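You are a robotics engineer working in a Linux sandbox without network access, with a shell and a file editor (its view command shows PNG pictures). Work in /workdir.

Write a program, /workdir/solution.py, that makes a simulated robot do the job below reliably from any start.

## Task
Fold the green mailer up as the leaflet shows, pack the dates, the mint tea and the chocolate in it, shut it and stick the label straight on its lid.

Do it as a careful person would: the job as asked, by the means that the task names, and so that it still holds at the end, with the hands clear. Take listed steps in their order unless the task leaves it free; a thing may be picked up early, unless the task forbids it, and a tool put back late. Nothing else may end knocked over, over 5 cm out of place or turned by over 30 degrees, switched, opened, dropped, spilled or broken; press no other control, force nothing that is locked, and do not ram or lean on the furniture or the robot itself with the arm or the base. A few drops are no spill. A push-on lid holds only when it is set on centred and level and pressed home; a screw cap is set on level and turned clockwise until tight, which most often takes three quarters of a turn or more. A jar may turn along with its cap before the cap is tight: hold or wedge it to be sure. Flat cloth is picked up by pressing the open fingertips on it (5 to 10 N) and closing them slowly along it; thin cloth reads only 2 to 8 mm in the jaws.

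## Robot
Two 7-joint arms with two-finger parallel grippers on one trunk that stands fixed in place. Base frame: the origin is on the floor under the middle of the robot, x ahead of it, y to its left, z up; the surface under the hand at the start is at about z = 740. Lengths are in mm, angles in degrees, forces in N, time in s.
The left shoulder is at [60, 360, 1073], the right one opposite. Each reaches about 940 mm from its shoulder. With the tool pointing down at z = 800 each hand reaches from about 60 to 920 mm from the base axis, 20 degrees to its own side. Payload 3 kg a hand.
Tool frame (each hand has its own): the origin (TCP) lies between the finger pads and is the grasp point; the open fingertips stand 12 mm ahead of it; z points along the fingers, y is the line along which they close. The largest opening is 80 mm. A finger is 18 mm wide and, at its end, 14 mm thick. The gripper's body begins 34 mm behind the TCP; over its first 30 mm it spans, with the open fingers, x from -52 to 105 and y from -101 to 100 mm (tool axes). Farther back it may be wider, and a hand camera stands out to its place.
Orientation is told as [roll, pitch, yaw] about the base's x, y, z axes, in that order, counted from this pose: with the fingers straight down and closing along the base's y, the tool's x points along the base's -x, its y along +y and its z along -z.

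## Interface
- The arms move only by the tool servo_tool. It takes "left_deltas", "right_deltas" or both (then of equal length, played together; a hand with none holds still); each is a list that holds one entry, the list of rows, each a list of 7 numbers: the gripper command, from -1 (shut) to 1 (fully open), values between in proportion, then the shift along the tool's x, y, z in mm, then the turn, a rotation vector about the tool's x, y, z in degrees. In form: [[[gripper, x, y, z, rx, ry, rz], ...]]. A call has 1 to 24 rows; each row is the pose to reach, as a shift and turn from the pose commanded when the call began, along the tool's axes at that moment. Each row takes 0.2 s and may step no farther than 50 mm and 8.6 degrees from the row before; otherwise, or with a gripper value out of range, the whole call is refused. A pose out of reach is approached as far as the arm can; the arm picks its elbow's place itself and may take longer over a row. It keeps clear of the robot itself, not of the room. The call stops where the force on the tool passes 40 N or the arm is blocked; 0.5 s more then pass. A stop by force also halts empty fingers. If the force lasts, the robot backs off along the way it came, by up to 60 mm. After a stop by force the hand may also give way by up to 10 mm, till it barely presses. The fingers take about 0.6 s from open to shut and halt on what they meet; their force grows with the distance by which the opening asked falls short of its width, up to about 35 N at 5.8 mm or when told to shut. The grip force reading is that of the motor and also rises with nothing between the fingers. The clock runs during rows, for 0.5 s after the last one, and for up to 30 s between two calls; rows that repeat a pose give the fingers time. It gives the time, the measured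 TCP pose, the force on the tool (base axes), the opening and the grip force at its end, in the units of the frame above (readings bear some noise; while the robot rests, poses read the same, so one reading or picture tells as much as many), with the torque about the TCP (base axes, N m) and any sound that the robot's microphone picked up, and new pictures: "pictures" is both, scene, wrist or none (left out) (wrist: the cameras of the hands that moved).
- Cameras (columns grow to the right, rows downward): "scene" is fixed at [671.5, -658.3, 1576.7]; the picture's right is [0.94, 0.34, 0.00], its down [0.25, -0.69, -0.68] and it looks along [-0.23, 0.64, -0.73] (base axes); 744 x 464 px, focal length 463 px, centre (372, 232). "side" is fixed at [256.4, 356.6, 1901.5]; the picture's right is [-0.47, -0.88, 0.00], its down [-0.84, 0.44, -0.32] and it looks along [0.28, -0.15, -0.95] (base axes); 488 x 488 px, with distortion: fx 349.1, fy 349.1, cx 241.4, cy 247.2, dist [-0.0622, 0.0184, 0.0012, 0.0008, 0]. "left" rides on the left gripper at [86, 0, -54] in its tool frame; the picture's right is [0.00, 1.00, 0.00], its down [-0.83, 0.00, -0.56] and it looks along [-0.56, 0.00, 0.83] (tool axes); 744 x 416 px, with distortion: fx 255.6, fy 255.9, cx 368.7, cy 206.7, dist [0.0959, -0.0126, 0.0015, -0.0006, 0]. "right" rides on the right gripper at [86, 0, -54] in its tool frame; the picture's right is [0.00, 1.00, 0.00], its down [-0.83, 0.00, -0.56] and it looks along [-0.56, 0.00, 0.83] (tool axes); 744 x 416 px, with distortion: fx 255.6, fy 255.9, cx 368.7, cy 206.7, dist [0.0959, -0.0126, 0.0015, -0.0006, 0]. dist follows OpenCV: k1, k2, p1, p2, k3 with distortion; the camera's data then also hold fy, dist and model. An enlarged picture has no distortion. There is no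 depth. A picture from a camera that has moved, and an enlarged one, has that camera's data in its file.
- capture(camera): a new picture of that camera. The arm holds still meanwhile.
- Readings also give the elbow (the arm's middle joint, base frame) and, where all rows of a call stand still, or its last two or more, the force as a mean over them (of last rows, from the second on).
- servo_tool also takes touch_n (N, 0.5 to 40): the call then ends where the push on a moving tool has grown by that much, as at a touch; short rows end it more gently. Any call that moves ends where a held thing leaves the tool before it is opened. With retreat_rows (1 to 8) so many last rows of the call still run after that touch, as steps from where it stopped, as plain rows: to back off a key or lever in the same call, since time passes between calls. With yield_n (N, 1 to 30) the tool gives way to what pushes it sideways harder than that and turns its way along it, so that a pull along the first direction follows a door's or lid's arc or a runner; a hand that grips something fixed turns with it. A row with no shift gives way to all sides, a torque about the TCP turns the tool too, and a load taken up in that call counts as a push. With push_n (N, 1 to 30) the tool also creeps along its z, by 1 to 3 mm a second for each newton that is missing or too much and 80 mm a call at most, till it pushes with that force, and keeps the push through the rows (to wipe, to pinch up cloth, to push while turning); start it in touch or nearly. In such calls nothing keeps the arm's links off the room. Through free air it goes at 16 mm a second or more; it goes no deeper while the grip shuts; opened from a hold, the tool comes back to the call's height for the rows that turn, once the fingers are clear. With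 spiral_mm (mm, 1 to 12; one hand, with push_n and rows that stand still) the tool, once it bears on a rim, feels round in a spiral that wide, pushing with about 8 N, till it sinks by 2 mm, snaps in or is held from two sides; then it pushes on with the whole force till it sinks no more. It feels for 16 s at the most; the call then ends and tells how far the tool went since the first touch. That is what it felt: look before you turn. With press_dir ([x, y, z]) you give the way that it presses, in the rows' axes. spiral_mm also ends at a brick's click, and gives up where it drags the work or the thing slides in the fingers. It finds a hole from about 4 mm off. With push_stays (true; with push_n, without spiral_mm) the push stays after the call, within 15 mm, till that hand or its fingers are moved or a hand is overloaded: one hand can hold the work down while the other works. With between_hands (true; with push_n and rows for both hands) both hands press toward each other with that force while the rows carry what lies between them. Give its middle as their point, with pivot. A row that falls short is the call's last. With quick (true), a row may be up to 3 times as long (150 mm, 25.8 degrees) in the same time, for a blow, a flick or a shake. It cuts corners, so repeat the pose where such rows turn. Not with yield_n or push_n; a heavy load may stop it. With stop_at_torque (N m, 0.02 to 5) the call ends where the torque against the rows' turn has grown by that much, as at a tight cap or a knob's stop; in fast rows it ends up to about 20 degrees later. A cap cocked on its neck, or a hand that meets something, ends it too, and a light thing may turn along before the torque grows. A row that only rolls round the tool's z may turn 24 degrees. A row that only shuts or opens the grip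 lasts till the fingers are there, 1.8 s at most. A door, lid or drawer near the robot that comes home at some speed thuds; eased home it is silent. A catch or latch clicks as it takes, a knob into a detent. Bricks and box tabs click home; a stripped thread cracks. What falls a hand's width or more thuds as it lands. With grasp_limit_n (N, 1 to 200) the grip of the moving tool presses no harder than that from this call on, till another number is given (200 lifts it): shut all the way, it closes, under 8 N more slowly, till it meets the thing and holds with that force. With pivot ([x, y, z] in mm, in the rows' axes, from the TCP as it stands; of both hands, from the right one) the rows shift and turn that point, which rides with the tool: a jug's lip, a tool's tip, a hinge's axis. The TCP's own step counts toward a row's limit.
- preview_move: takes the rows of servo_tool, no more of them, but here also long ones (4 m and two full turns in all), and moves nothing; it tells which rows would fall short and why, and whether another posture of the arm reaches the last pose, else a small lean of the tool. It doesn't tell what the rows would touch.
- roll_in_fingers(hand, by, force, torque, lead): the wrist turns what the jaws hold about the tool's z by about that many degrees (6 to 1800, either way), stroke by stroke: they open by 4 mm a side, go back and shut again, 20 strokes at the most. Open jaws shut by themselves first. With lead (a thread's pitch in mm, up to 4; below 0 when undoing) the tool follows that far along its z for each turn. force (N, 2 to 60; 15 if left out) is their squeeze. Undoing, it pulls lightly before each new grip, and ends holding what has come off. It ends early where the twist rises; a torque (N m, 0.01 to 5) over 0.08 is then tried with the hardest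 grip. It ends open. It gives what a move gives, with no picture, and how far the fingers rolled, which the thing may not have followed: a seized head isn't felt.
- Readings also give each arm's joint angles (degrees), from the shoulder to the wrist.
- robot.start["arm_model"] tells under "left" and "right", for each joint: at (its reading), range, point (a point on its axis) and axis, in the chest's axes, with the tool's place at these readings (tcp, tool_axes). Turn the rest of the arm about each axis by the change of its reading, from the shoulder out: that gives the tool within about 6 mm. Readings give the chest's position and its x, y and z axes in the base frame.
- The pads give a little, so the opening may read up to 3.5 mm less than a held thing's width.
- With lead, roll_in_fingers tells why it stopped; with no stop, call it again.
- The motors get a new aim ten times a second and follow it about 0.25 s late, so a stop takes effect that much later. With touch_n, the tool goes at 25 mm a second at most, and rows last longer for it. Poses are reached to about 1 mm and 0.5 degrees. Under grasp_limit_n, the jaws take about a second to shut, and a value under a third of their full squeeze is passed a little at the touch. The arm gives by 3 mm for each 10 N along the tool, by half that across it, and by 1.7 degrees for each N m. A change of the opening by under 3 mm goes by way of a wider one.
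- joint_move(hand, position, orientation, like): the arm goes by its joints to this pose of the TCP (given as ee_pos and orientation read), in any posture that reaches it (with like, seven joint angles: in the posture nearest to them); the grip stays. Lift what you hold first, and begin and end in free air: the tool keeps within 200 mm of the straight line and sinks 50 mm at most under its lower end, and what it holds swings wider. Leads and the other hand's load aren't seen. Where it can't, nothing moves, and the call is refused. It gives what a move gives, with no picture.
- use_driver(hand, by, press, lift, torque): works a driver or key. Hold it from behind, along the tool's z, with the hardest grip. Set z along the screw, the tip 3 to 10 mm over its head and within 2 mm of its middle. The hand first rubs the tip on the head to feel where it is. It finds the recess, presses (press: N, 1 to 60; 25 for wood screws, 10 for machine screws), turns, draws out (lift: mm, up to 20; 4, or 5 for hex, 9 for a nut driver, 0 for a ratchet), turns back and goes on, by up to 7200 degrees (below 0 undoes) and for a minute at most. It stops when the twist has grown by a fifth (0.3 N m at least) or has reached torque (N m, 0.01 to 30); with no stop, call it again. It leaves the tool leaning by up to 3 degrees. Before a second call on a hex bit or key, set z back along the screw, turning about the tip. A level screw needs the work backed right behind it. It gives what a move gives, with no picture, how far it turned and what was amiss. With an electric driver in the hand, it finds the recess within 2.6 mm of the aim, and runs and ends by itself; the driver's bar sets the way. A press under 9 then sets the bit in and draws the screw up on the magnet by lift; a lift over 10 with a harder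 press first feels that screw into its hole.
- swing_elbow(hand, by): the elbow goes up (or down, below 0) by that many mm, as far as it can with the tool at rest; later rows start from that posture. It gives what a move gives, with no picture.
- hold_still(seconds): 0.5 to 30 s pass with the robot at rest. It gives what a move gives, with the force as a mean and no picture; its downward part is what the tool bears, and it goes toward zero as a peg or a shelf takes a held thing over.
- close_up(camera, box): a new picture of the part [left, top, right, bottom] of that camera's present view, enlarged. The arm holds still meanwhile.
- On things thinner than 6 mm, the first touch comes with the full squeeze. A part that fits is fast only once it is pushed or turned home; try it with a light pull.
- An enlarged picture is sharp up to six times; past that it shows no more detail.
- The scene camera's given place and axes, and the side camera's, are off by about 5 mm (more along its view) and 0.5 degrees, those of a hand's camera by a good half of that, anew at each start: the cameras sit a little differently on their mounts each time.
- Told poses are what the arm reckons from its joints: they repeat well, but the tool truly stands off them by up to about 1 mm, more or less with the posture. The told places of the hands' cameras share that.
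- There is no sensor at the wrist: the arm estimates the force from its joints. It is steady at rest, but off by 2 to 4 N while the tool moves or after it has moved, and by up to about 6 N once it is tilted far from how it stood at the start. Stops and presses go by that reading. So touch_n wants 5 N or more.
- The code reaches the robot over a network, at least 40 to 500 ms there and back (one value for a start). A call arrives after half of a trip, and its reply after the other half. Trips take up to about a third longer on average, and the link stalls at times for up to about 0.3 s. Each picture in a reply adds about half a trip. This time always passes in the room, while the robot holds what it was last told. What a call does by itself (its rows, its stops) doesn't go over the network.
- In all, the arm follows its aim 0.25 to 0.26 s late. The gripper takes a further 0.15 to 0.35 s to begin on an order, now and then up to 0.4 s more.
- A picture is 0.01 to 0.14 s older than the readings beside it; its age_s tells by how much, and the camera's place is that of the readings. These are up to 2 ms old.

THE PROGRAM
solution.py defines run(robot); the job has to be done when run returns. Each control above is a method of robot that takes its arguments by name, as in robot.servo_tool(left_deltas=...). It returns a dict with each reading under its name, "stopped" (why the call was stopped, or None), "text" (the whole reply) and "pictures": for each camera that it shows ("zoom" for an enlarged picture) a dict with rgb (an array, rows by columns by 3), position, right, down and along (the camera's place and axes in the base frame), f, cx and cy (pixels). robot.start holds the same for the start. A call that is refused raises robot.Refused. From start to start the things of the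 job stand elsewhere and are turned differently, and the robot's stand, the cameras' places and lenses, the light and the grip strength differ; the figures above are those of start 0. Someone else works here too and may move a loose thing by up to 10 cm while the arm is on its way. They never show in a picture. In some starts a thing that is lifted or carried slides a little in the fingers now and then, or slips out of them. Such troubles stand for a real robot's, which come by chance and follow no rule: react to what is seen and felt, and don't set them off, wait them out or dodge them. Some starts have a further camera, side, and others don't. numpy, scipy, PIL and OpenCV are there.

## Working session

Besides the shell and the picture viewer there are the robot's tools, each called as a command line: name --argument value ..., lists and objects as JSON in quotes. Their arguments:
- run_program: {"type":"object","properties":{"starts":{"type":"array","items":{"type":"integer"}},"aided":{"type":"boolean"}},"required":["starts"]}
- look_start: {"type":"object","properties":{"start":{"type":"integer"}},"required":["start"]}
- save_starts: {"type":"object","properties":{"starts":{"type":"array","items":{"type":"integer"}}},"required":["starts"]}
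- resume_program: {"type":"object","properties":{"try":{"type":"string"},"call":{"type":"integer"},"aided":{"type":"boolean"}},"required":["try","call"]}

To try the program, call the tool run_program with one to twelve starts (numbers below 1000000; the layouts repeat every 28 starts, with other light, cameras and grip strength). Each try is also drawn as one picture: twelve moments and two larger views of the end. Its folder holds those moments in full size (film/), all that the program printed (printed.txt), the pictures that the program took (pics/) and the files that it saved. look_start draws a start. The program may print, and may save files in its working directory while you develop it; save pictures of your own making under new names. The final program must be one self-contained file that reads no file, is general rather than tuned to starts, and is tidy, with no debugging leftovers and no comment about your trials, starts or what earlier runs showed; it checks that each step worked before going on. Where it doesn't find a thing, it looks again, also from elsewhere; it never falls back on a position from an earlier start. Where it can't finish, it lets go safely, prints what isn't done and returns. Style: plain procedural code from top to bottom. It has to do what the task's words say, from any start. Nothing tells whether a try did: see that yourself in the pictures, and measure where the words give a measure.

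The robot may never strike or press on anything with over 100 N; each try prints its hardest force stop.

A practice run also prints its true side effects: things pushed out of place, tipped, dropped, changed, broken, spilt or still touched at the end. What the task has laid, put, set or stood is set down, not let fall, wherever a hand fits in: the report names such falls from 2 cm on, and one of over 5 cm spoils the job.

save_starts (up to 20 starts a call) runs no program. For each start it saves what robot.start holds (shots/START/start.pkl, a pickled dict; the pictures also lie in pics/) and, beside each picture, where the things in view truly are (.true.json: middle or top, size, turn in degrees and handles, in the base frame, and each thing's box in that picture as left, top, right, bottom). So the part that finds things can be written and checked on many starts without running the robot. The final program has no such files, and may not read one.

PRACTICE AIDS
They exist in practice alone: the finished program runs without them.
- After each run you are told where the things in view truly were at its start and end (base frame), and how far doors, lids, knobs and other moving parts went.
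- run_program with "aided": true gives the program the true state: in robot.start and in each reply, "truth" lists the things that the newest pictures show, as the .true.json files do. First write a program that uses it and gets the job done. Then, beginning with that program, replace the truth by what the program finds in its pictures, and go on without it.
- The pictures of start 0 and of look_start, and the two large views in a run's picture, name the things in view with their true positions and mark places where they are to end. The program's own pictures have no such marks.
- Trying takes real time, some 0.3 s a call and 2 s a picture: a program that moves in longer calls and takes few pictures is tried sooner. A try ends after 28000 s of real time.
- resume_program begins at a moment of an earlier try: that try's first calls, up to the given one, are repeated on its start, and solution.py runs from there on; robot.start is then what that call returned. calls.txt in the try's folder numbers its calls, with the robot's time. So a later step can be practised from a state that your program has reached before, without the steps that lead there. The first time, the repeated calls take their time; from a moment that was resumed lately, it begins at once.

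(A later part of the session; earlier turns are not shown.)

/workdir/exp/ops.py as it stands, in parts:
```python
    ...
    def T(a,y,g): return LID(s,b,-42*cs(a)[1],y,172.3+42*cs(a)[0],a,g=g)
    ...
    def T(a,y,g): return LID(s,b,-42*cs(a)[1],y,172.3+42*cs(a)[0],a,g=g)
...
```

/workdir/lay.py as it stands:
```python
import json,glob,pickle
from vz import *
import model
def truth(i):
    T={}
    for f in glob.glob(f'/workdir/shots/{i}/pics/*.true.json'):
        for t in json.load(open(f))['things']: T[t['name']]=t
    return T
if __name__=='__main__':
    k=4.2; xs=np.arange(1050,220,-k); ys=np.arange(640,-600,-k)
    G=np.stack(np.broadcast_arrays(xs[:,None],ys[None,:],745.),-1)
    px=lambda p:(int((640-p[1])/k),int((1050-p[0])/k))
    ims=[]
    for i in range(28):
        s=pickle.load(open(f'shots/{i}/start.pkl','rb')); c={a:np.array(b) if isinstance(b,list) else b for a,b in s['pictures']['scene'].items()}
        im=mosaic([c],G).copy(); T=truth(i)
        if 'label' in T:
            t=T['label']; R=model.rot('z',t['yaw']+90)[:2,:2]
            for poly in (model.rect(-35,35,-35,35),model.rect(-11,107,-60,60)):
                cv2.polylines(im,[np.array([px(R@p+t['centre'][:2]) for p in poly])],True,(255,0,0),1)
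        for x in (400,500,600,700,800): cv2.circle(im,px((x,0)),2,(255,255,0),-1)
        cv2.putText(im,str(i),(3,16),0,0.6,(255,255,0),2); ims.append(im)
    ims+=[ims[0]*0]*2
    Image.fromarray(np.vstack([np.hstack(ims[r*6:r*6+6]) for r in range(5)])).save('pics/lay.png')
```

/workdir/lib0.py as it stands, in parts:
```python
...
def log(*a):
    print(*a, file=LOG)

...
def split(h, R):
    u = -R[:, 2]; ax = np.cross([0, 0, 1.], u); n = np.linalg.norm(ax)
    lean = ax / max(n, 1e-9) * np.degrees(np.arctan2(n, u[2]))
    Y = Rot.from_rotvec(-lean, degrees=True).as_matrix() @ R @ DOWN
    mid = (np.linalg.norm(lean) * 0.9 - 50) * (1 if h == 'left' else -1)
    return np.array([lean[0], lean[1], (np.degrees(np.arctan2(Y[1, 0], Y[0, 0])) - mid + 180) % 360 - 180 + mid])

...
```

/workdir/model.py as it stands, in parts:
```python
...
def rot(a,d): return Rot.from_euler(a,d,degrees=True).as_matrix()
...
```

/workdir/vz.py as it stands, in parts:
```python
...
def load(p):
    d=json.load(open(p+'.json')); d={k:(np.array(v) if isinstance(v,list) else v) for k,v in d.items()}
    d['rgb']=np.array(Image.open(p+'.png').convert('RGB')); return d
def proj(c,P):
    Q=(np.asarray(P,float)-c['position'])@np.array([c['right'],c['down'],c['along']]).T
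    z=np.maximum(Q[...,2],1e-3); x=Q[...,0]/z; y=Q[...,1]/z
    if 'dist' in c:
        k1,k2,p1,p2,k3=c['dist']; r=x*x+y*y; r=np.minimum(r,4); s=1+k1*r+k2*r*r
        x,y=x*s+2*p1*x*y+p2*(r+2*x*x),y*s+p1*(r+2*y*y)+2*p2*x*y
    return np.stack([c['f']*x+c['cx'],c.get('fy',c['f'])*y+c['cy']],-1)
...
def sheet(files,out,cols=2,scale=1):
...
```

View /workdir/pics/a.png

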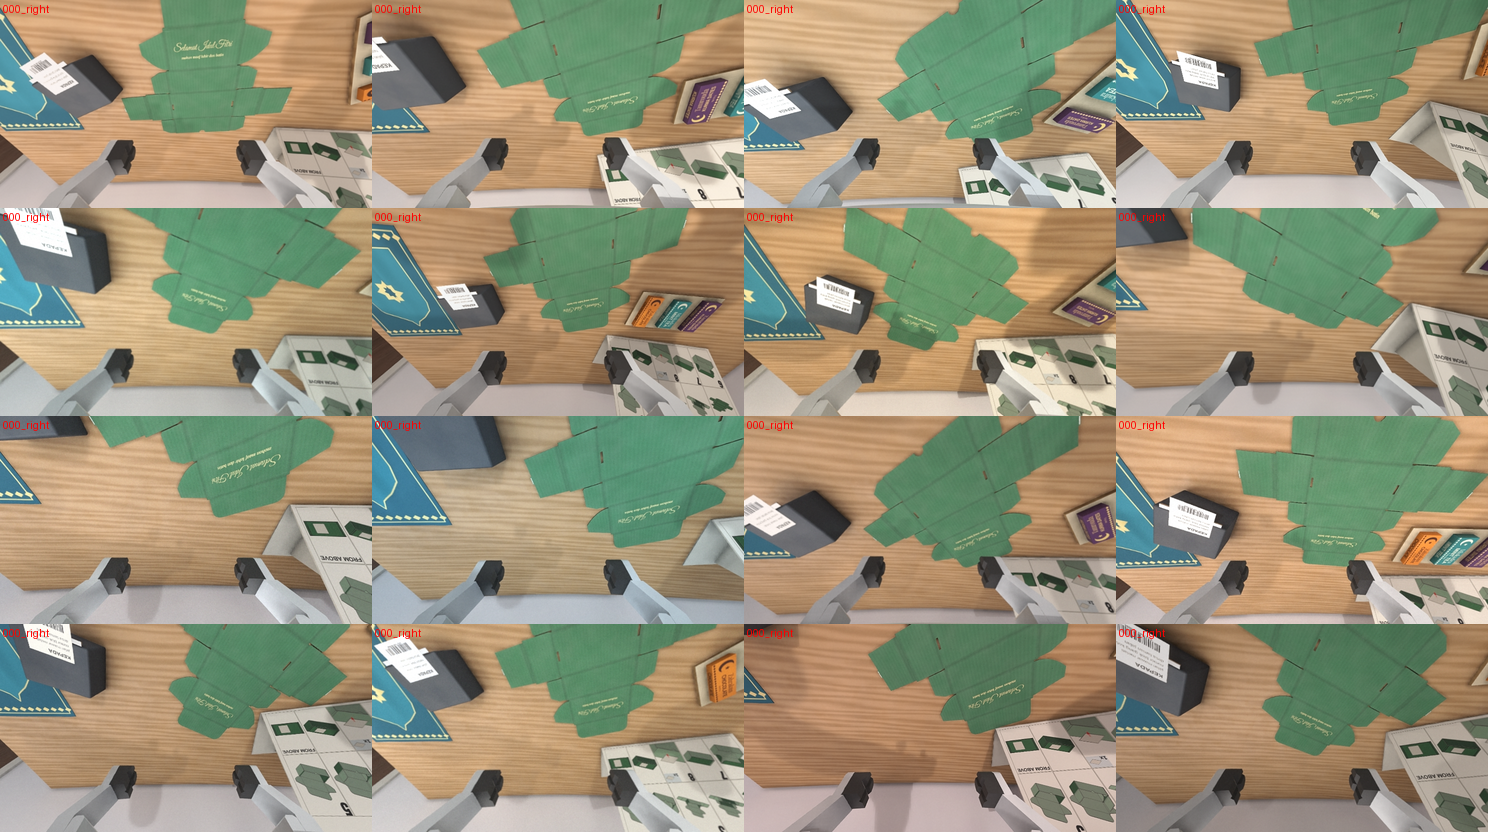

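View /workdir/pics/lay.png

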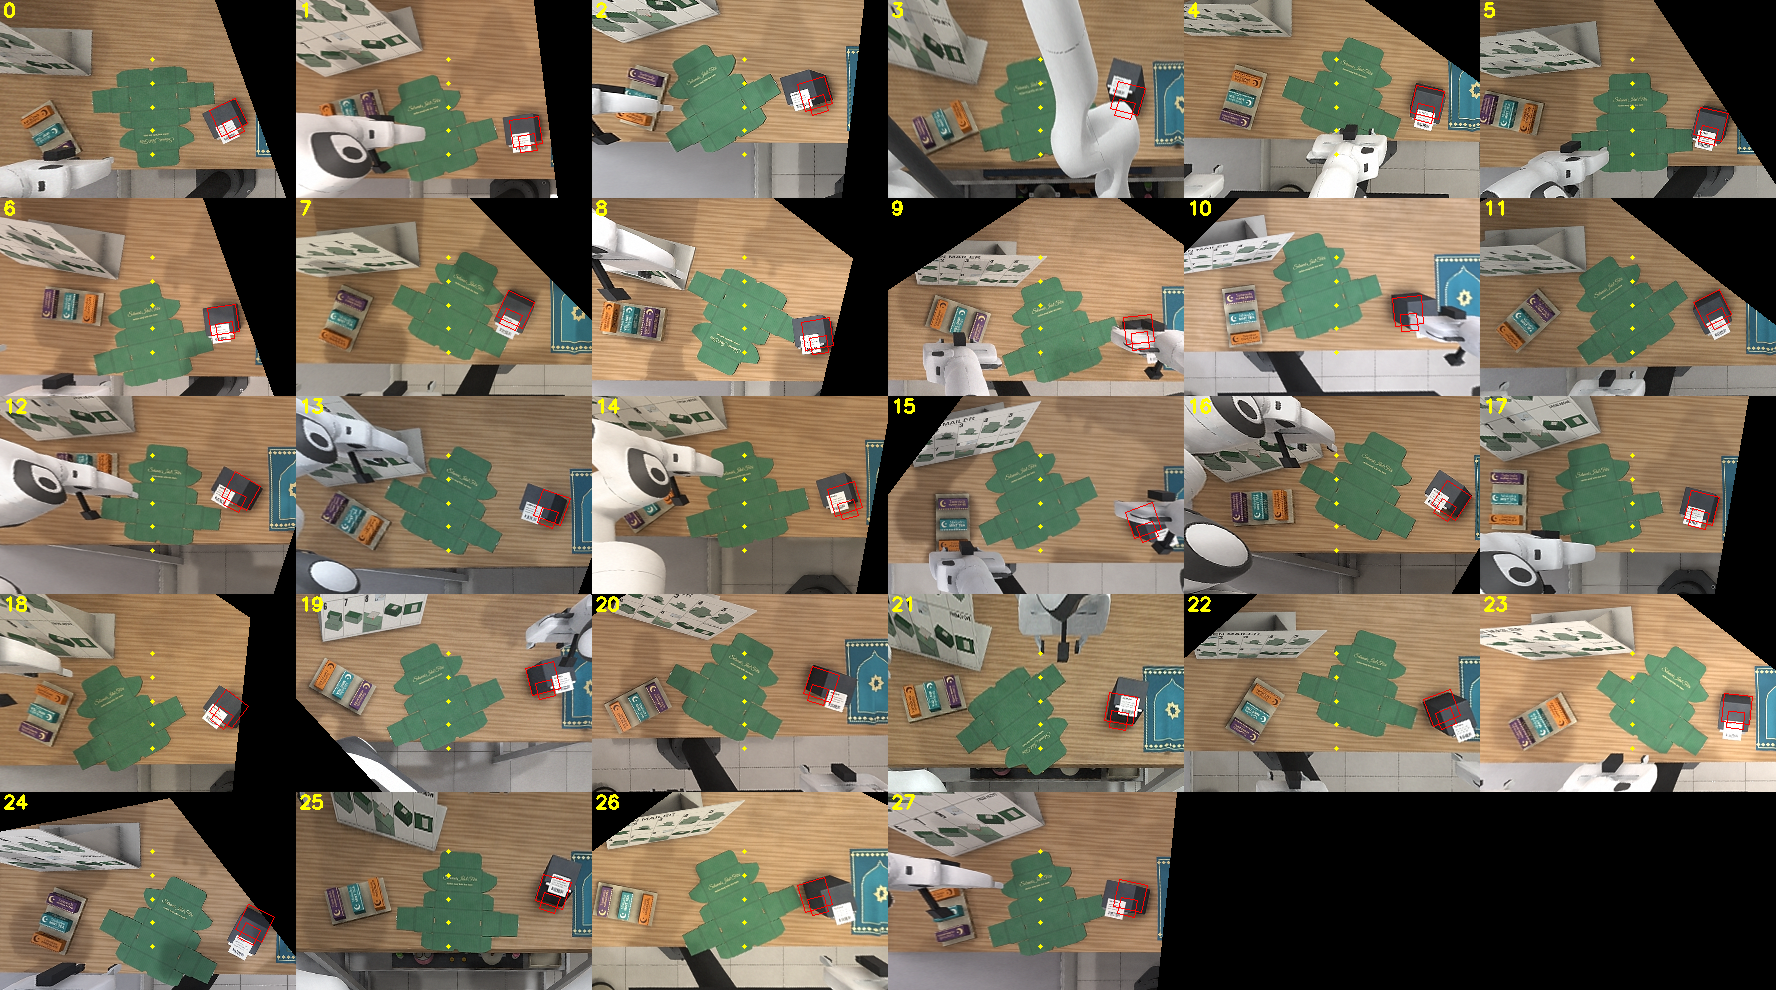

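```bash
cd /workdir && ls runs/037_start5/pics/*.png runs/039_start5/pics/*.png runs/052_start5/pics/*.png runs/053_start5/pics/*.png| xargs -n1 basename | tr '\n' ' '; python3 - <<'E'
from vz import *
import glob
f=lambda r,c,i:sorted(glob.glob(f'runs/{r}_start5/pics/*{c}.png'))[i]
sheet([f('037','left',1),f('037','right',0),f('037','left',3),f('039','right',-1),f('052','left',0),f('053','left',0)],'pics/a.png',2,1)
E
```

```text
093_left.png 095_scene.png 096_left.png 097_right.png 106_scene.png 107_zoom.png 119_scene.png 120_left.png 121_right.png 122_zoom.png 136_scene.png 137_left.png 138_right.png 139_zoom.png 140_left.png 154_right.png 178_right.png 181_scene.png 182_left.png 183_right.png 186_scene.png 187_zoom.png 198_scene.png 199_left.png 200_right.png 201_zoom.png 208_scene.png 209_left.png 210_right.png 211_zoom.png 214_zoom.png 254_scene.png 255_zoom.png 257_scene.png 258_left.png 259_right.png 269_zoom.png 279_zoom.png 290_zoom.png 300_zoom.png 305_zoom.png 258_scene.png 259_left.png 260_right.png 270_scene.png 271_zoom.png 281_zoom.png 292_zoom.png 302_zoom.png 307_zoom.png 317_scene.png 318_left.png 319_right.png 320_zoom.png 325_scene.png 326_left.png 327_right.png 328_zoom.png 
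```

View /workdir/pics/a.png

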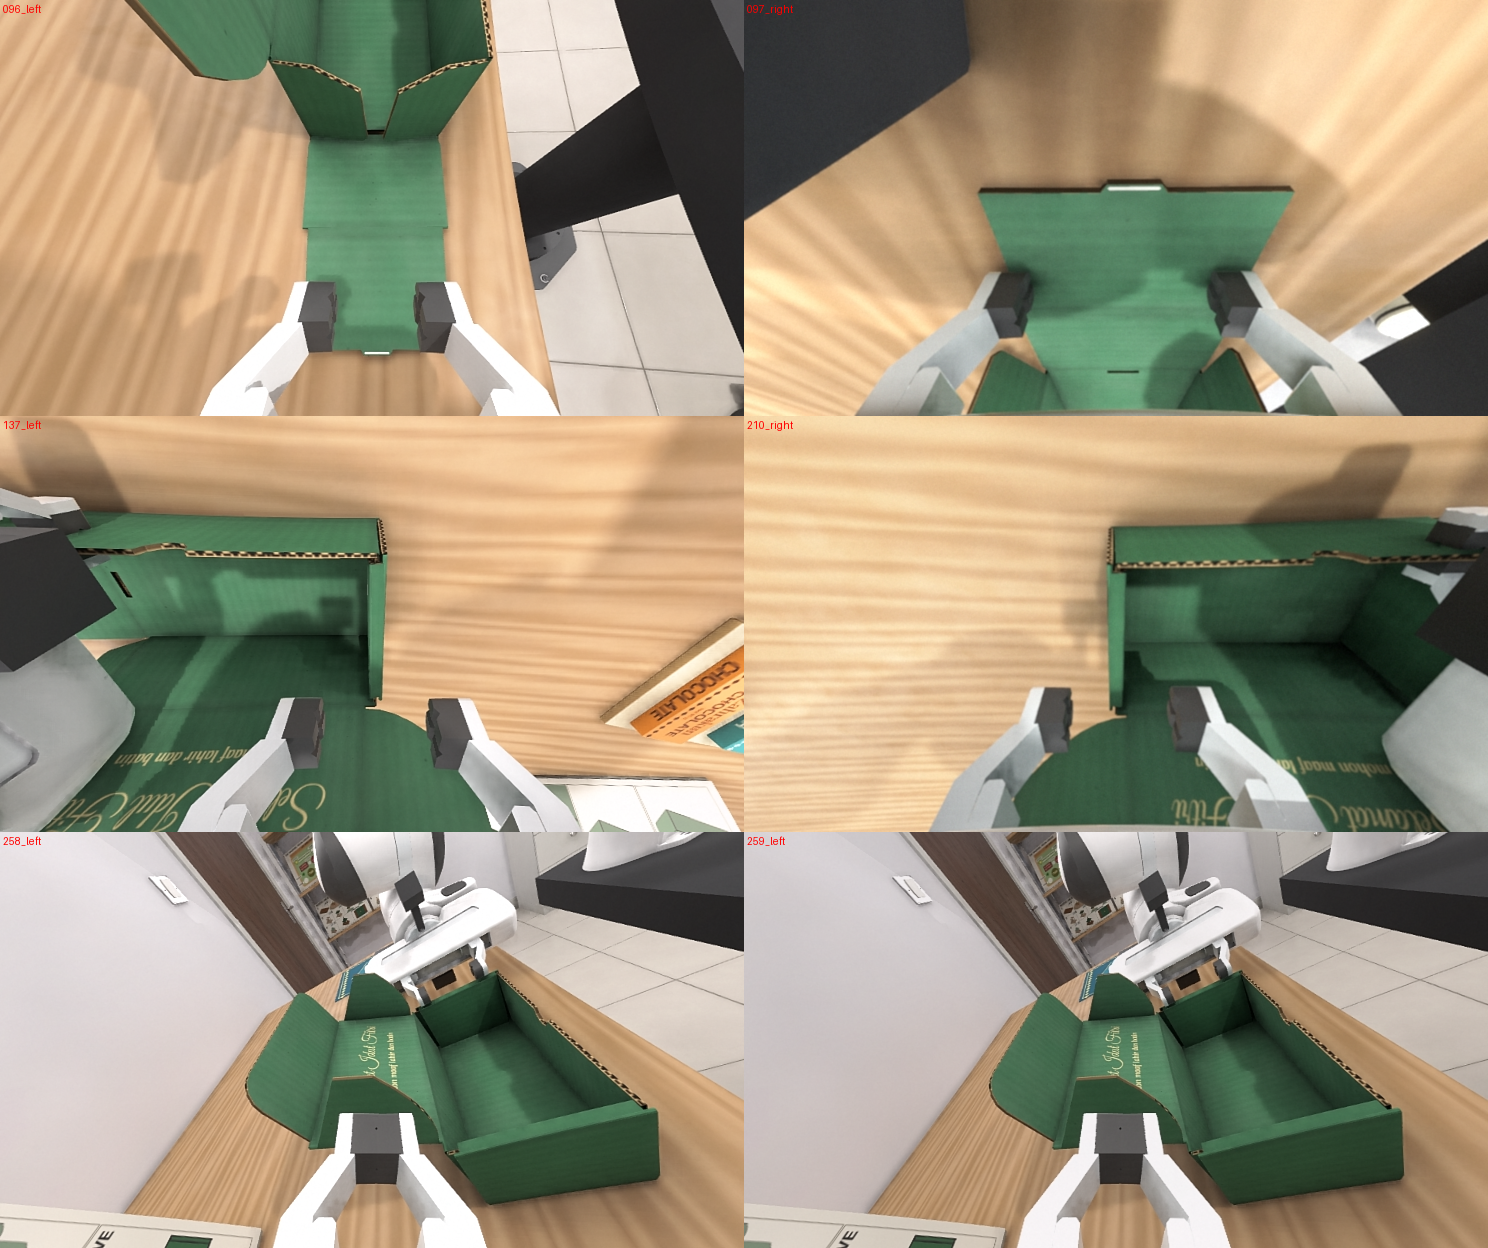

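```bash
cd /workdir && python3 -c "
from PIL import Image
print(Image.open('pics/blank.png').size)"; ls runs | head -8; ls runs/003*/pics runs/004*/pics | head -60; python3 - <<'E'
import pickle
s=pickle.load(open('/workdir/shots/3/start.pkl','rb'))
print(s.keys()); print({k:v for k,v in s['pictures']['left'].items() if k!='rgb'}); print({k:v for k,v in s['pictures']['scene'].items() if k!='rgb'})
for i in range(28):
    s=pickle.load(open(f'/workdir/shots/{i}/start.pkl','rb')); p=s['pictures']
    print(i,[round(x) for x in p['scene']['position']],p['scene']['rgb'].shape[:2],round(p['scene']['f']),'dist' in p['scene'],p['left']['rgb'].shape[:2],p['left']['f'],p['left'].get('dist'),p['left'].get('model'),[round(x) for x in s['left_ee_pos']+s['right_ee_pos']],round(s['chest position'][2]))
E
```

```text
(1400, 1175)
003_start2
004_start2
005_start25
006_start4
007_start4
008_start4
009_start4
010_start4
runs/003_start2/pics:
000_left.json
000_left.png
000_right.json
000_right.png
000_scene.json
000_scene.png
000_side.json
000_side.png
002_left.json
002_left.png
003_zoom.json
003_zoom.png
004_zoom.json
004_zoom.png
005_zoom.json
005_zoom.png

runs/004_start2/pics:
000_left.json
000_left.png
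000_right.json
000_right.png
000_scene.json
000_scene.png
000_side.json
000_side.png
002_left.json
002_left.png
003_zoom.json
003_zoom.png
004_zoom.json
004_zoom.png
005_zoom.json
005_zoom.png
006_zoom.json
006_zoom.png
007_zoom.json
007_zoom.png
009_zoom.json
009_zoom.png
010_zoom.json
010_zoom.png
011_zoom.json
011_zoom.png
012_zoom.json
012_zoom.png
016_right.json
016_right.png
017_zoom.json
017_zoom.png
018_zoom.json
018_zoom.png
019_zoom.json
019_zoom.png
020_zoom.json
020_zoom.png
021_zoom.json
021_zoom.png
022_zoom.json
dict_keys(['stopped', 'text', 'clock', 'left_ee_pos', 'left_orientation', 'left_contact_force', 'left_ft_torque', 'left_grip_width', 'left_grasp_force', 'left_joint angles', 'left_elbow', 'right_ee_pos', 'right_orientation', 'right_contact_force', 'right_ft_torque', 'right_grip_width', 'right_grasp_force', 'right_joint angles', 'right_elbow', 'chest position', 'chest axes', 'pictures', 'arm_model'])
{'position': array([ 381.5,  388.9, 1066.1]), 'right': array([-0.0012,  1.    ,  0.001 ]), 'down': array([8.27e-01, 4.00e-04, 5.62e-01]), 'along': array([ 0.562 ,  0.0015, -0.827 ]), 'f': 255.6, 'cx': 368.7, 'cy': 206.7, 'fy': 255.9, 'dist': array([ 0.0959, -0.0126,  0.0015, -0.0006,  0.    ]), 'model': 'radial', 'age_s': 0.042}
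{'position': array([-818.8, -640.3, 1795.4]), 'right': array([ 0.4462, -0.8949,  0.    ]), 'down': array([-0.4591, -0.2289, -0.8584]), 'along': array([ 0.7682,  0.383 , -0.513 ]), 'f': 637.4, 'cx': 372.0, 'cy': 232.0, 'age_s': 0.071}
0 [672, -658, 1577] (464, 744) 463 False (416, 744) 255.6 [ 0.0959 -0.0126  0.0015 -0.0006  0.    ] radial [494, 368, 1047, 482, -55, 1035] 1073
1 [494, -666, 1613] (464, 744) 462 False (416, 744) 255.6 [ 0.0959 -0.0126  0.0015 -0.0006  0.    ] radial [373, 359, 1010, 484, -41, 977] 1073
2 [482, -1086, 1571] (464, 744) 637 False (416, 744) 255.6 [ 0.0959 -0.0126  0.0015 -0.0006  0.    ] radial [457, 372, 1018, 555, -13, 977] 1073
3 [-819, -640, 1795] (464, 744) 637 False (416, 744) 255.6 [ 0.0959 -0.0126  0.0015 -0.0006  0.    ] radial [468, 390, 1011, 563, -125, 1052] 1073
4 [1090, -305, 1730] (464, 744) 469 False (416, 744) 255.6 [ 0.0959 -0.0126  0.0015 -0.0006  0.    ] radial [553, 291, 1056, 643, -148, 1016] 1073
5 [926, -714, 1870] (464, 744) 637 False (416, 744) 255.6 [ 0.0959 -0.0126  0.0015 -0.0006  0.    ] radial [377, 420, 1028, 524, 0, 997] 1073
6 [666, -598, 1607] (464, 744) 490 False (416, 744) 255.6 [ 0.0959 -0.0126  0.0015 -0.0006  0.    ] radial [485, 327, 1014, 408, -48, 1079] 1073
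7 [924, -420, 1556] (464, 744) 408 False (416, 744) 255.6 [ 0.0959 -0.0126  0.0015 -0.0006  0.    ] radial [433, 387, 980, 483, -53, 1028] 1073
8 [280, -721, 1453] (464, 744) 637 False (416, 744) 255.6 [ 0.0959 -0.0126  0.0015 -0.0006  0.    ] radial [503, 455, 996, 579, -13, 998] 1073
9 [890, 442, 1670] (464, 744) 479 False (416, 744) 255.6 [ 0.0959 -0.0126  0.0015 -0.0006  0.    ] radial [586, 382, 1022, 618, -166, 999] 1073
10 [1019, 616, 1690] (464, 744) 405 False (416, 744) 255.6 [ 0.0959 -0.0126  0.0015 -0.0006  0.    ] radial [423, 352, 1050, 664, -136, 990] 1073
11 [993, -349, 1671] (464, 744) 494 False (416, 744) 255.6 [ 0.0959 -0.0126  0.0015 -0.0006  0.    ] radial [463, 354, 997, 483, -39, 984] 1073
12 [164, -1320, 1884] (464, 744) 637 False (416, 744) 255.6 [ 0.0959 -0.0126  0.0015 -0.0006  0.    ] radial [591, 258, 1075, 548, -139, 979] 1073
13 [127, -1292, 1993] (464, 744) 637 False (416, 744) 255.6 [ 0.0959 -0.0126  0.0015 -0.0006  0.    ] radial [460, 371, 1055, 623, -169, 1068] 1073
14 [377, -870, 1938] (464, 744) 627 False (416, 744) 255.6 [ 0.0959 -0.0126  0.0015 -0.0006  0.    ] radial [555, 315, 994, 609, -133, 1083] 1073
15 [869, 542, 1698] (464, 744) 480 False (416, 744) 255.6 [ 0.0959 -0.0126  0.0015 -0.0006  0.    ] radial [523, 387, 1006, 676, -107, 1043] 1073
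16 [98, -996, 1752] (464, 744) 637 False (416, 744) 255.6 [ 0.0959 -0.0126  0.0015 -0.0006  0.    ] radial [648, 244, 1017, 627, -205, 1022] 1073
17 [435, -545, 1666] (464, 744) 439 False (416, 744) 255.6 [ 0.0959 -0.0126  0.0015 -0.0006  0.    ] radial [474, 408, 1058, 408, -34, 1085] 1073
18 [396, -693, 1470] (464, 744) 518 False (416, 744) 255.6 [ 0.0959 -0.0126  0.0015 -0.0006  0.    ] radial [392, 381, 1031, 608, 28, 1024] 1073
19 [160, 573, 1813] (464, 744) 631 False (416, 744) 255.6 [ 0.0959 -0.0126  0.0015 -0.0006  0.    ] radial [232, 616, 1081, 667, -152, 1024] 1073
20 [1066, 586, 1733] (464, 744) 423 False (416, 744) 255.6 [ 0.0959 -0.0126  0.0015 -0.0006  0.    ] radial [425, 396, 996, 534, -40, 1046] 1073
21 [-84, 8, 1510] (464, 744) 310 False (416, 744) 255.6 [ 0.0959 -0.0126  0.0015 -0.0006  0.    ] radial [458, 492, 998, 484, -42, 1037] 1073
22 [1037, 515, 1679] (464, 744) 411 False (416, 744) 255.6 [ 0.0959 -0.0126  0.0015 -0.0006  0.    ] radial [478, 288, 981, 567, -258, 1021] 1073
23 [1007, -481, 1643] (464, 744) 421 False (416, 744) 255.6 [ 0.0959 -0.0126  0.0015 -0.0006  0.    ] radial [480, 256, 1017, 574, -154, 1049] 1073
24 [864, -658, 1449] (464, 744) 552 False (416, 744) 255.6 [ 0.0959 -0.0126  0.0015 -0.0006  0.    ] radial [444, 323, 992, 529, -124, 1022] 1073
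25 [-84, -3, 1509] (464, 744) 381 False (416, 744) 255.6 [ 0.0959 -0.0126  0.0015 -0.0006  0.    ] radial [547, 392, 1070, 631, -109, 1036] 1073
26 [1057, 622, 1636] (464, 744) 463 False (416, 744) 255.6 [ 0.0959 -0.0126  0.0015 -0.0006  0.    ] radial [424, 360, 1005, 595, -26, 1067] 1073
27 [453, -1124, 1603] (464, 744) 637 False (416, 744) 255.6 [ 0.0959 -0.0126  0.0015 -0.0006  0.    ] radial [441, 277, 1057, 617, -118, 991] 1073
```

View /workdir/pics/blank.png

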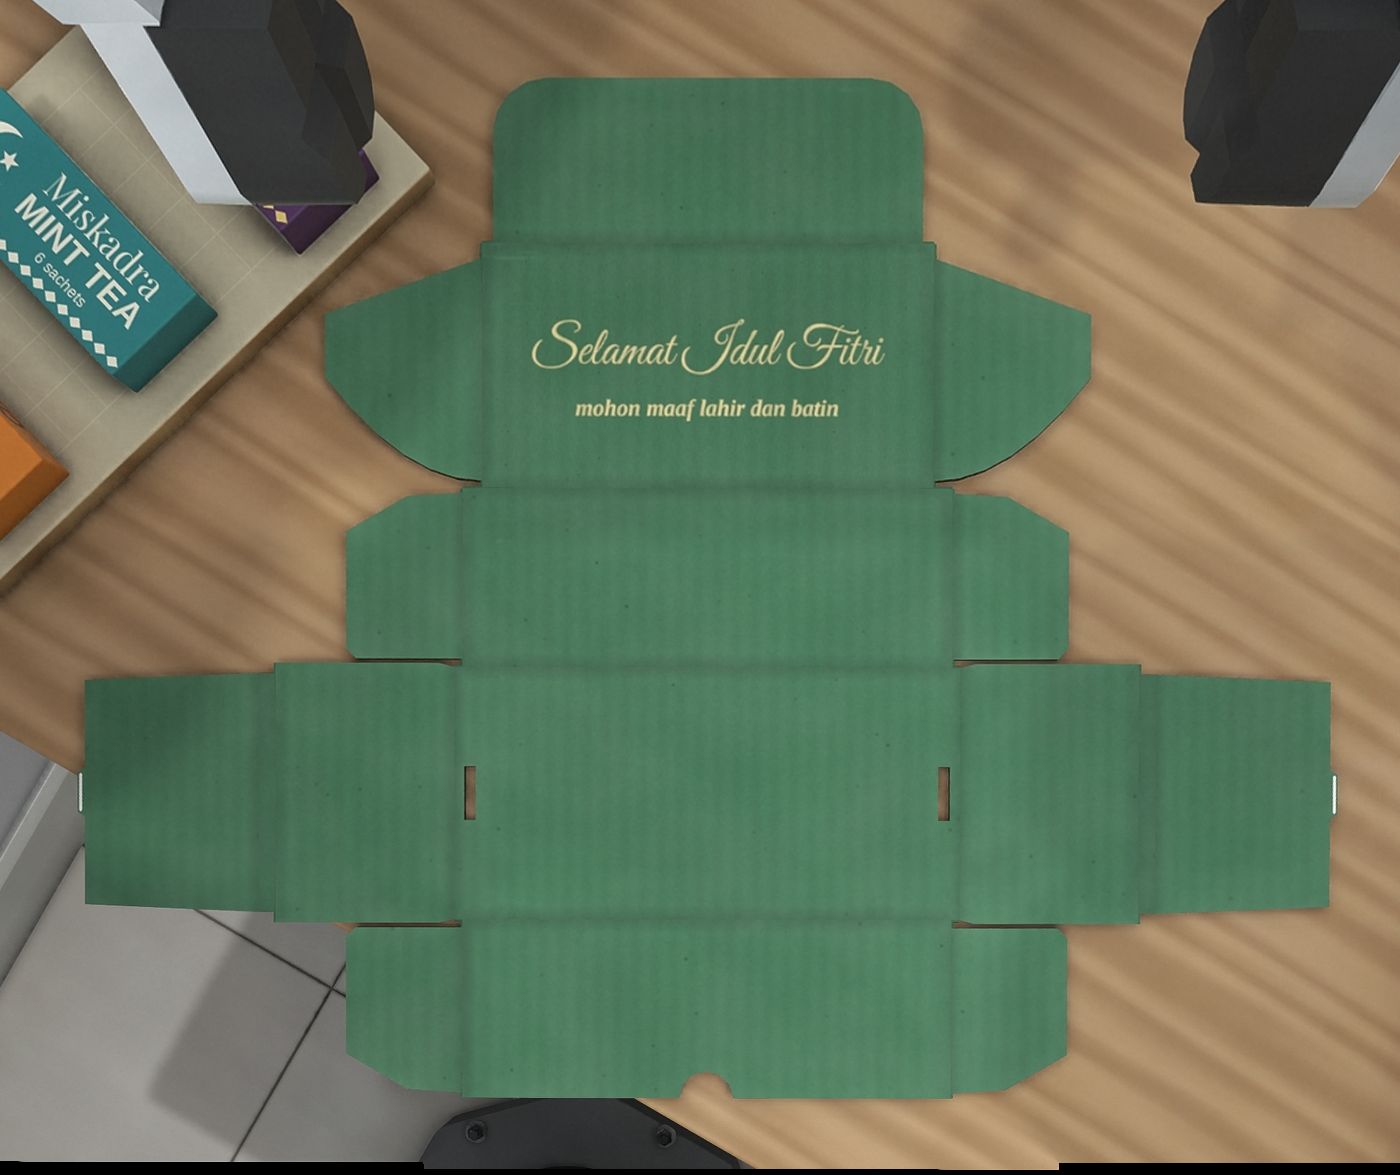

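```bash
cd /workdir && for e in 20 22 29 30; do echo "## $e"; cat exp/e$e.py; done; cat runs/053_start5/log.txt | cut -c1-170; cat last.sh
```

```text
## 20
def run(robot):
    begin(robot); frame_truth(); s=1; h=nm(s); k=nm(-s)
    move(**{h:[P(-50,0,160,-s*90),P(250,0,170,-s*90)]})
    over_back(s)
    move(**{h:[P(0,s*30,280,-s*90),P(-100,s*30,260,0,lx=-12,g=40)]})
    over_front(s)
    ears(s)
    move(**{k:[rel(k,dz=30),rel(k,dz=100),P(-60,-s*220,130,s*90,g=50)]})
    holdP(-s)
    roll(s)
## 22
def run(robot):
    begin(robot); frame_truth(); s=-1; h=nm(s); k=nm(-s)
    move(**{k:P(-60,-s*120,140,s*90,g=50)})
    holdP(-s); carry(-s,470,200,0)
    ears(s); roll(s)
## 29
def run(robot):
    begin(robot); frame_truth(); S['grip']['left']=0
    move(right=[rel('right',dz=60,dx=-30),P(-30,-380,220,0,g=0)]); carry(1,460,70,0); wing(-1); holdT(-1)
    move(left=rel('left',g=40),hold=3); move(left=[rel('left',dz=40),rel('left',dz=70,dx=-20),P(-70,200,160,-90),P(-40,220,200,0)],v=20); st('off')
    tuck(1); wing(1); lid_back(1); allang(); move(left=P(0,200,200,0))
    for i,n in enumerate(('dates','chocolate','mint tea')): pack(n,i)
    close(1)
## 30
def run(robot):
    begin(robot); frame_truth(); allang(); move(left=P(0,200,200,0)); print(S['last']['text']); print(S['last'].keys())
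    for i,n in enumerate(('dates','chocolate','mint tea')): pack(n,i)
    close(1)
   all: BW=85 FW=90 LLW=94 LOW=89 LWT=89 L=-61 RBE=89 RFE=90 RIW=85 RLW=92 ROW=90 RWT=95
[8] grip t=572 L[0.1,45.4,3.6] F[-1,0,3] g43 R[641.4,14.8,75.0] F[5,1,22] g58 box[547,-6,-8] y-91 t0 BW=85 FW=90 L=-61 RBE=89 RFE=90 RIW=84 RLW=92 ROW=90 RWT=95
[11] in t=584 L[3.1,42.5,36.7] F[3,2,1] g43 R[0.7,-96.3,84.0] F[3,-4,22] g58 LBE=89 LFE=90 LIW=91 LOW=90 LWT=89
    dates [ 4. -4. 26.] 89.0 15 [743.0, 789.0] True
[16] out t=592 L[3.1,43.1,181.0] F[-2,0,0] g50 R[0.7,-96.4,84.0] F[3,-5,18] g58 LLW=94
    dates [ 3. -2. 11.] 89.0 0 [743.0, 759.0] True
[19] grip t=603 L[0.3,45.3,4.3] F[-1,0,-1] g42 R[471.9,15.6,75.0] F[4,3,22] g58
[22] in t=614 L[3.9,42.8,37.6] F[1,0,1] g42 R[2.3,-95.3,84.0] F[0,-4,21] g58 box[0,0,1] y-92 t0
    chocolate [ 4. -2. 36.] 88.0 7 [761.0, 792.0] True
[26] out t=621 L[3.4,43.2,180.5] F[1,1,-2] g49 box[1,0,1] y-92 t0
    chocolate [ 4. -1. 27.] 88.0 0 [759.0, 775.0] True
[29] grip t=634 L[0.4,44.9,3.7] F[-1,2,-1] g44 R[556.2,14.6,74.9] F[5,3,22] g58
[32] in t=645 L[3.6,42.7,40.6] F[1,0,0] g44 R[1.4,-95.4,83.9] F[0,-4,23] g58
    mint tea [ 4. -4. 45.] 88.0 0 [777.0, 793.0] True
[36] out t=652 L[3.1,43.3,180.9] F[1,2,-2] g51
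    mint tea [ 4. -3. 43.] 88.0 0 [775.0, 791.0] True
[40] up t=667 L[33.8,72.3,152.4] F[2,1,0] g0 box[-6,2,4] y-89 t1 BW=89 L=16 RLW=100 TF=55
[41] spread t=669 L[33.2,66.9,180.3] F[2,2,0] g54 R[0.7,-93.8,83.8] F[0,-2,24] g58 box[-6,2,3] y-88 t1 L=9 RLW=94
[43] 111 t=672 L[4.4,66.2,169.2] F[3,0,3] g54 box[-6,2,1] y-88 t0 L=17 RLW=92 TF=68
[44] 122 t=675 L[-7.5,65.6,140.6] F[-2,0,3] g54 R[0.7,-93.2,83.9] F[0,-2,21] g58 L=31 TF=107
[45] 133 t=678 L[-10.9,66.1,118.6] F[-2,1,4] g54 L=40 TF=124
[46] 153 t=680 L[-19.6,65.6,100.6] F[2,0,14] g54 box[-6,2,1] y-89 t0 L=54
[48] 170 t=683 L[-35.1,65.4,97.3] F[5,3,3] g54 box[-6,2,1] y-88 t0 BW=91 L=73 RLW=105
[50] free t=686 R[-0.6,-135.8,136.8] F[2,-6,1] g58 box[-7,2,1] y-88 t0 L=74 RLW=92 TF=103
[53] taken t=697 L[-36.3,64.8,96.1] F[1,1,0] g54 R[-37.7,-19.8,84.6] F[1,-3,3] g0 L=84 TF=95
[55] pressed t=706 L[-36.3,165.4,186.1] F[2,1,1] g54 R[-37.1,-20.0,72.6] F[-2,-7,14] g0 box[-6,2,1] y-88 t0 FW=89 L=92 TF=88
   all: BW=91 FW=89 LBE=90 LFE=90 LIW=91 LLW=93 LOW=90 LWT=88 L=92 RBE=90 RFE=90 RIW=85 RLW=92 ROW=90 RWT=95 TF=88
[62] up t=720 R[-37.1,-19.3,149.0] F[3,-4,0] g0
   all: BW=91 FW=89 LBE=90 LFE=90 LIW=91 LLW=93 LOW=89 LWT=88 L=92 RBE=90 RFE=90 RIW=85 RLW=92 ROW=90 RWT=95 TF=88
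ls -d /workdir/runs/* | sort | tail -${1:-1}
```

```bash
cd /workdir && mkdir -p src && python3 - <<'E'
import pickle
from vz import *
from lay import truth
from model import rot
def col(c,pts):
    uv=proj(c,pts).astype(int); ok=(uv[:,0]>0)&(uv[:,0]<743)&(uv[:,1]>0)&(uv[:,1]<280)
    return np.median(c['rgb'][uv[ok,1],uv[ok,0]],0) if ok.sum()>30 else np.full(3,np.nan)
g=lambda a,b:np.array([[x,y,0] for x in np.linspace(-a,a,15) for y in np.linspace(-b,b,15)])
A=[]
for i in range(28):
    s=pickle.load(open(f'shots/{i}/start.pkl','rb')); T=truth(i)
    for h in ('left','right'):
        c=s['pictures'][h]; m=T['green mailer']
        gr=col(c,(g(100,90)+[60,0,0])@rot('z',m['yaw']+90).T+m['centre'])
        k=np.array([75,135,95])/gr
        px=c['rgb'][:280].reshape(-1,3)*k; w=px[(px[:,0]>px[:,1]*1.1)&(px[:,1]>px[:,2]*1.1)]
        row=[gr,np.median(w,0)]
        for n,a,b,z in (('dates',50,18,8),('mint tea',50,18,8),('chocolate',50,18,8),('label',30,30,0),('label feeder',50,50,38)):
            row.append(col(c,g(a,b)@rot('z',T[n]['yaw']).T+T[n]['centre']+[0,0,z])*k if n in T else np.full(3,np.nan))
        A.append(row)
A=np.array(A); np.set_printoptions(precision=2,suppress=True)
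for j,n in enumerate('green wood dates tea choc label feeder'.split()):
    a=A[:,j]; a=a[~np.isnan(a[:,0])]; f=np.c_[np.log(a[:,0]/a[:,1]),np.log(a[:,2]/a[:,1]),a[:,1]]
    print(n,len(a),np.median(a,0),np.percentile(f,[3,50,97],axis=0).T.round(2).tolist())
print([ (truth(i)['label']['centre'][2]) for i in range(28) if 'label' in truth(i)], truth(5)['leaflet'] if 'leaflet' in truth(5) else '', truth(5)['beige work board'], sorted({n for i in range(28) for n in truth(i) if 'mailer' not in n}))
E
```

```text
green 55 [ 90. 139. 104.] [[-0.49, -0.43, -0.38], [-0.35, -0.29, -0.22], [117.48, 139.0, 158.9]]
wood 55 [126.61 112.66  70.57] [[0.1, 0.11, 0.27], [-0.74, -0.42, -0.38], [84.42, 112.66, 127.2]]
dates 35 [89.12 77.76 89.72] [[0.1, 0.14, 0.22], [-0.01, 0.15, 0.35], [61.38, 77.76, 96.66]]
tea 30 [ 74.18 138.68 127.28] [[-0.85, -0.62, -0.5], [-0.11, -0.08, -0.06], [116.25, 138.68, 159.79]]
choc 32 [170.   125.24  55.42] [[0.25, 0.31, 0.36], [-0.89, -0.8, -0.64], [106.06, 125.24, 140.5]]
label 21 [200.83 237.72 218.41] [[-0.2, -0.16, -0.11], [-0.13, -0.07, -0.02], [210.51, 237.72, 257.8]]
feeder 4 [81.86 99.76 97.08] [[-0.21, -0.2, -0.19], [-0.03, -0.02, -0.01], [93.86, 99.76, 110.28]]
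numpy/_core/fromnumeric.py:3860: RuntimeWarning: Mean of empty slice.
  return _methods._mean(a, axis=axis, dtype=dtype,
numpy/_core/_methods.py:136: RuntimeWarning: invalid value encountered in divide
  ret = um.true_divide(
Traceback (most recent call last):
  File "<stdin>", line 25, in <module>
KeyError: 'beige work board'
```

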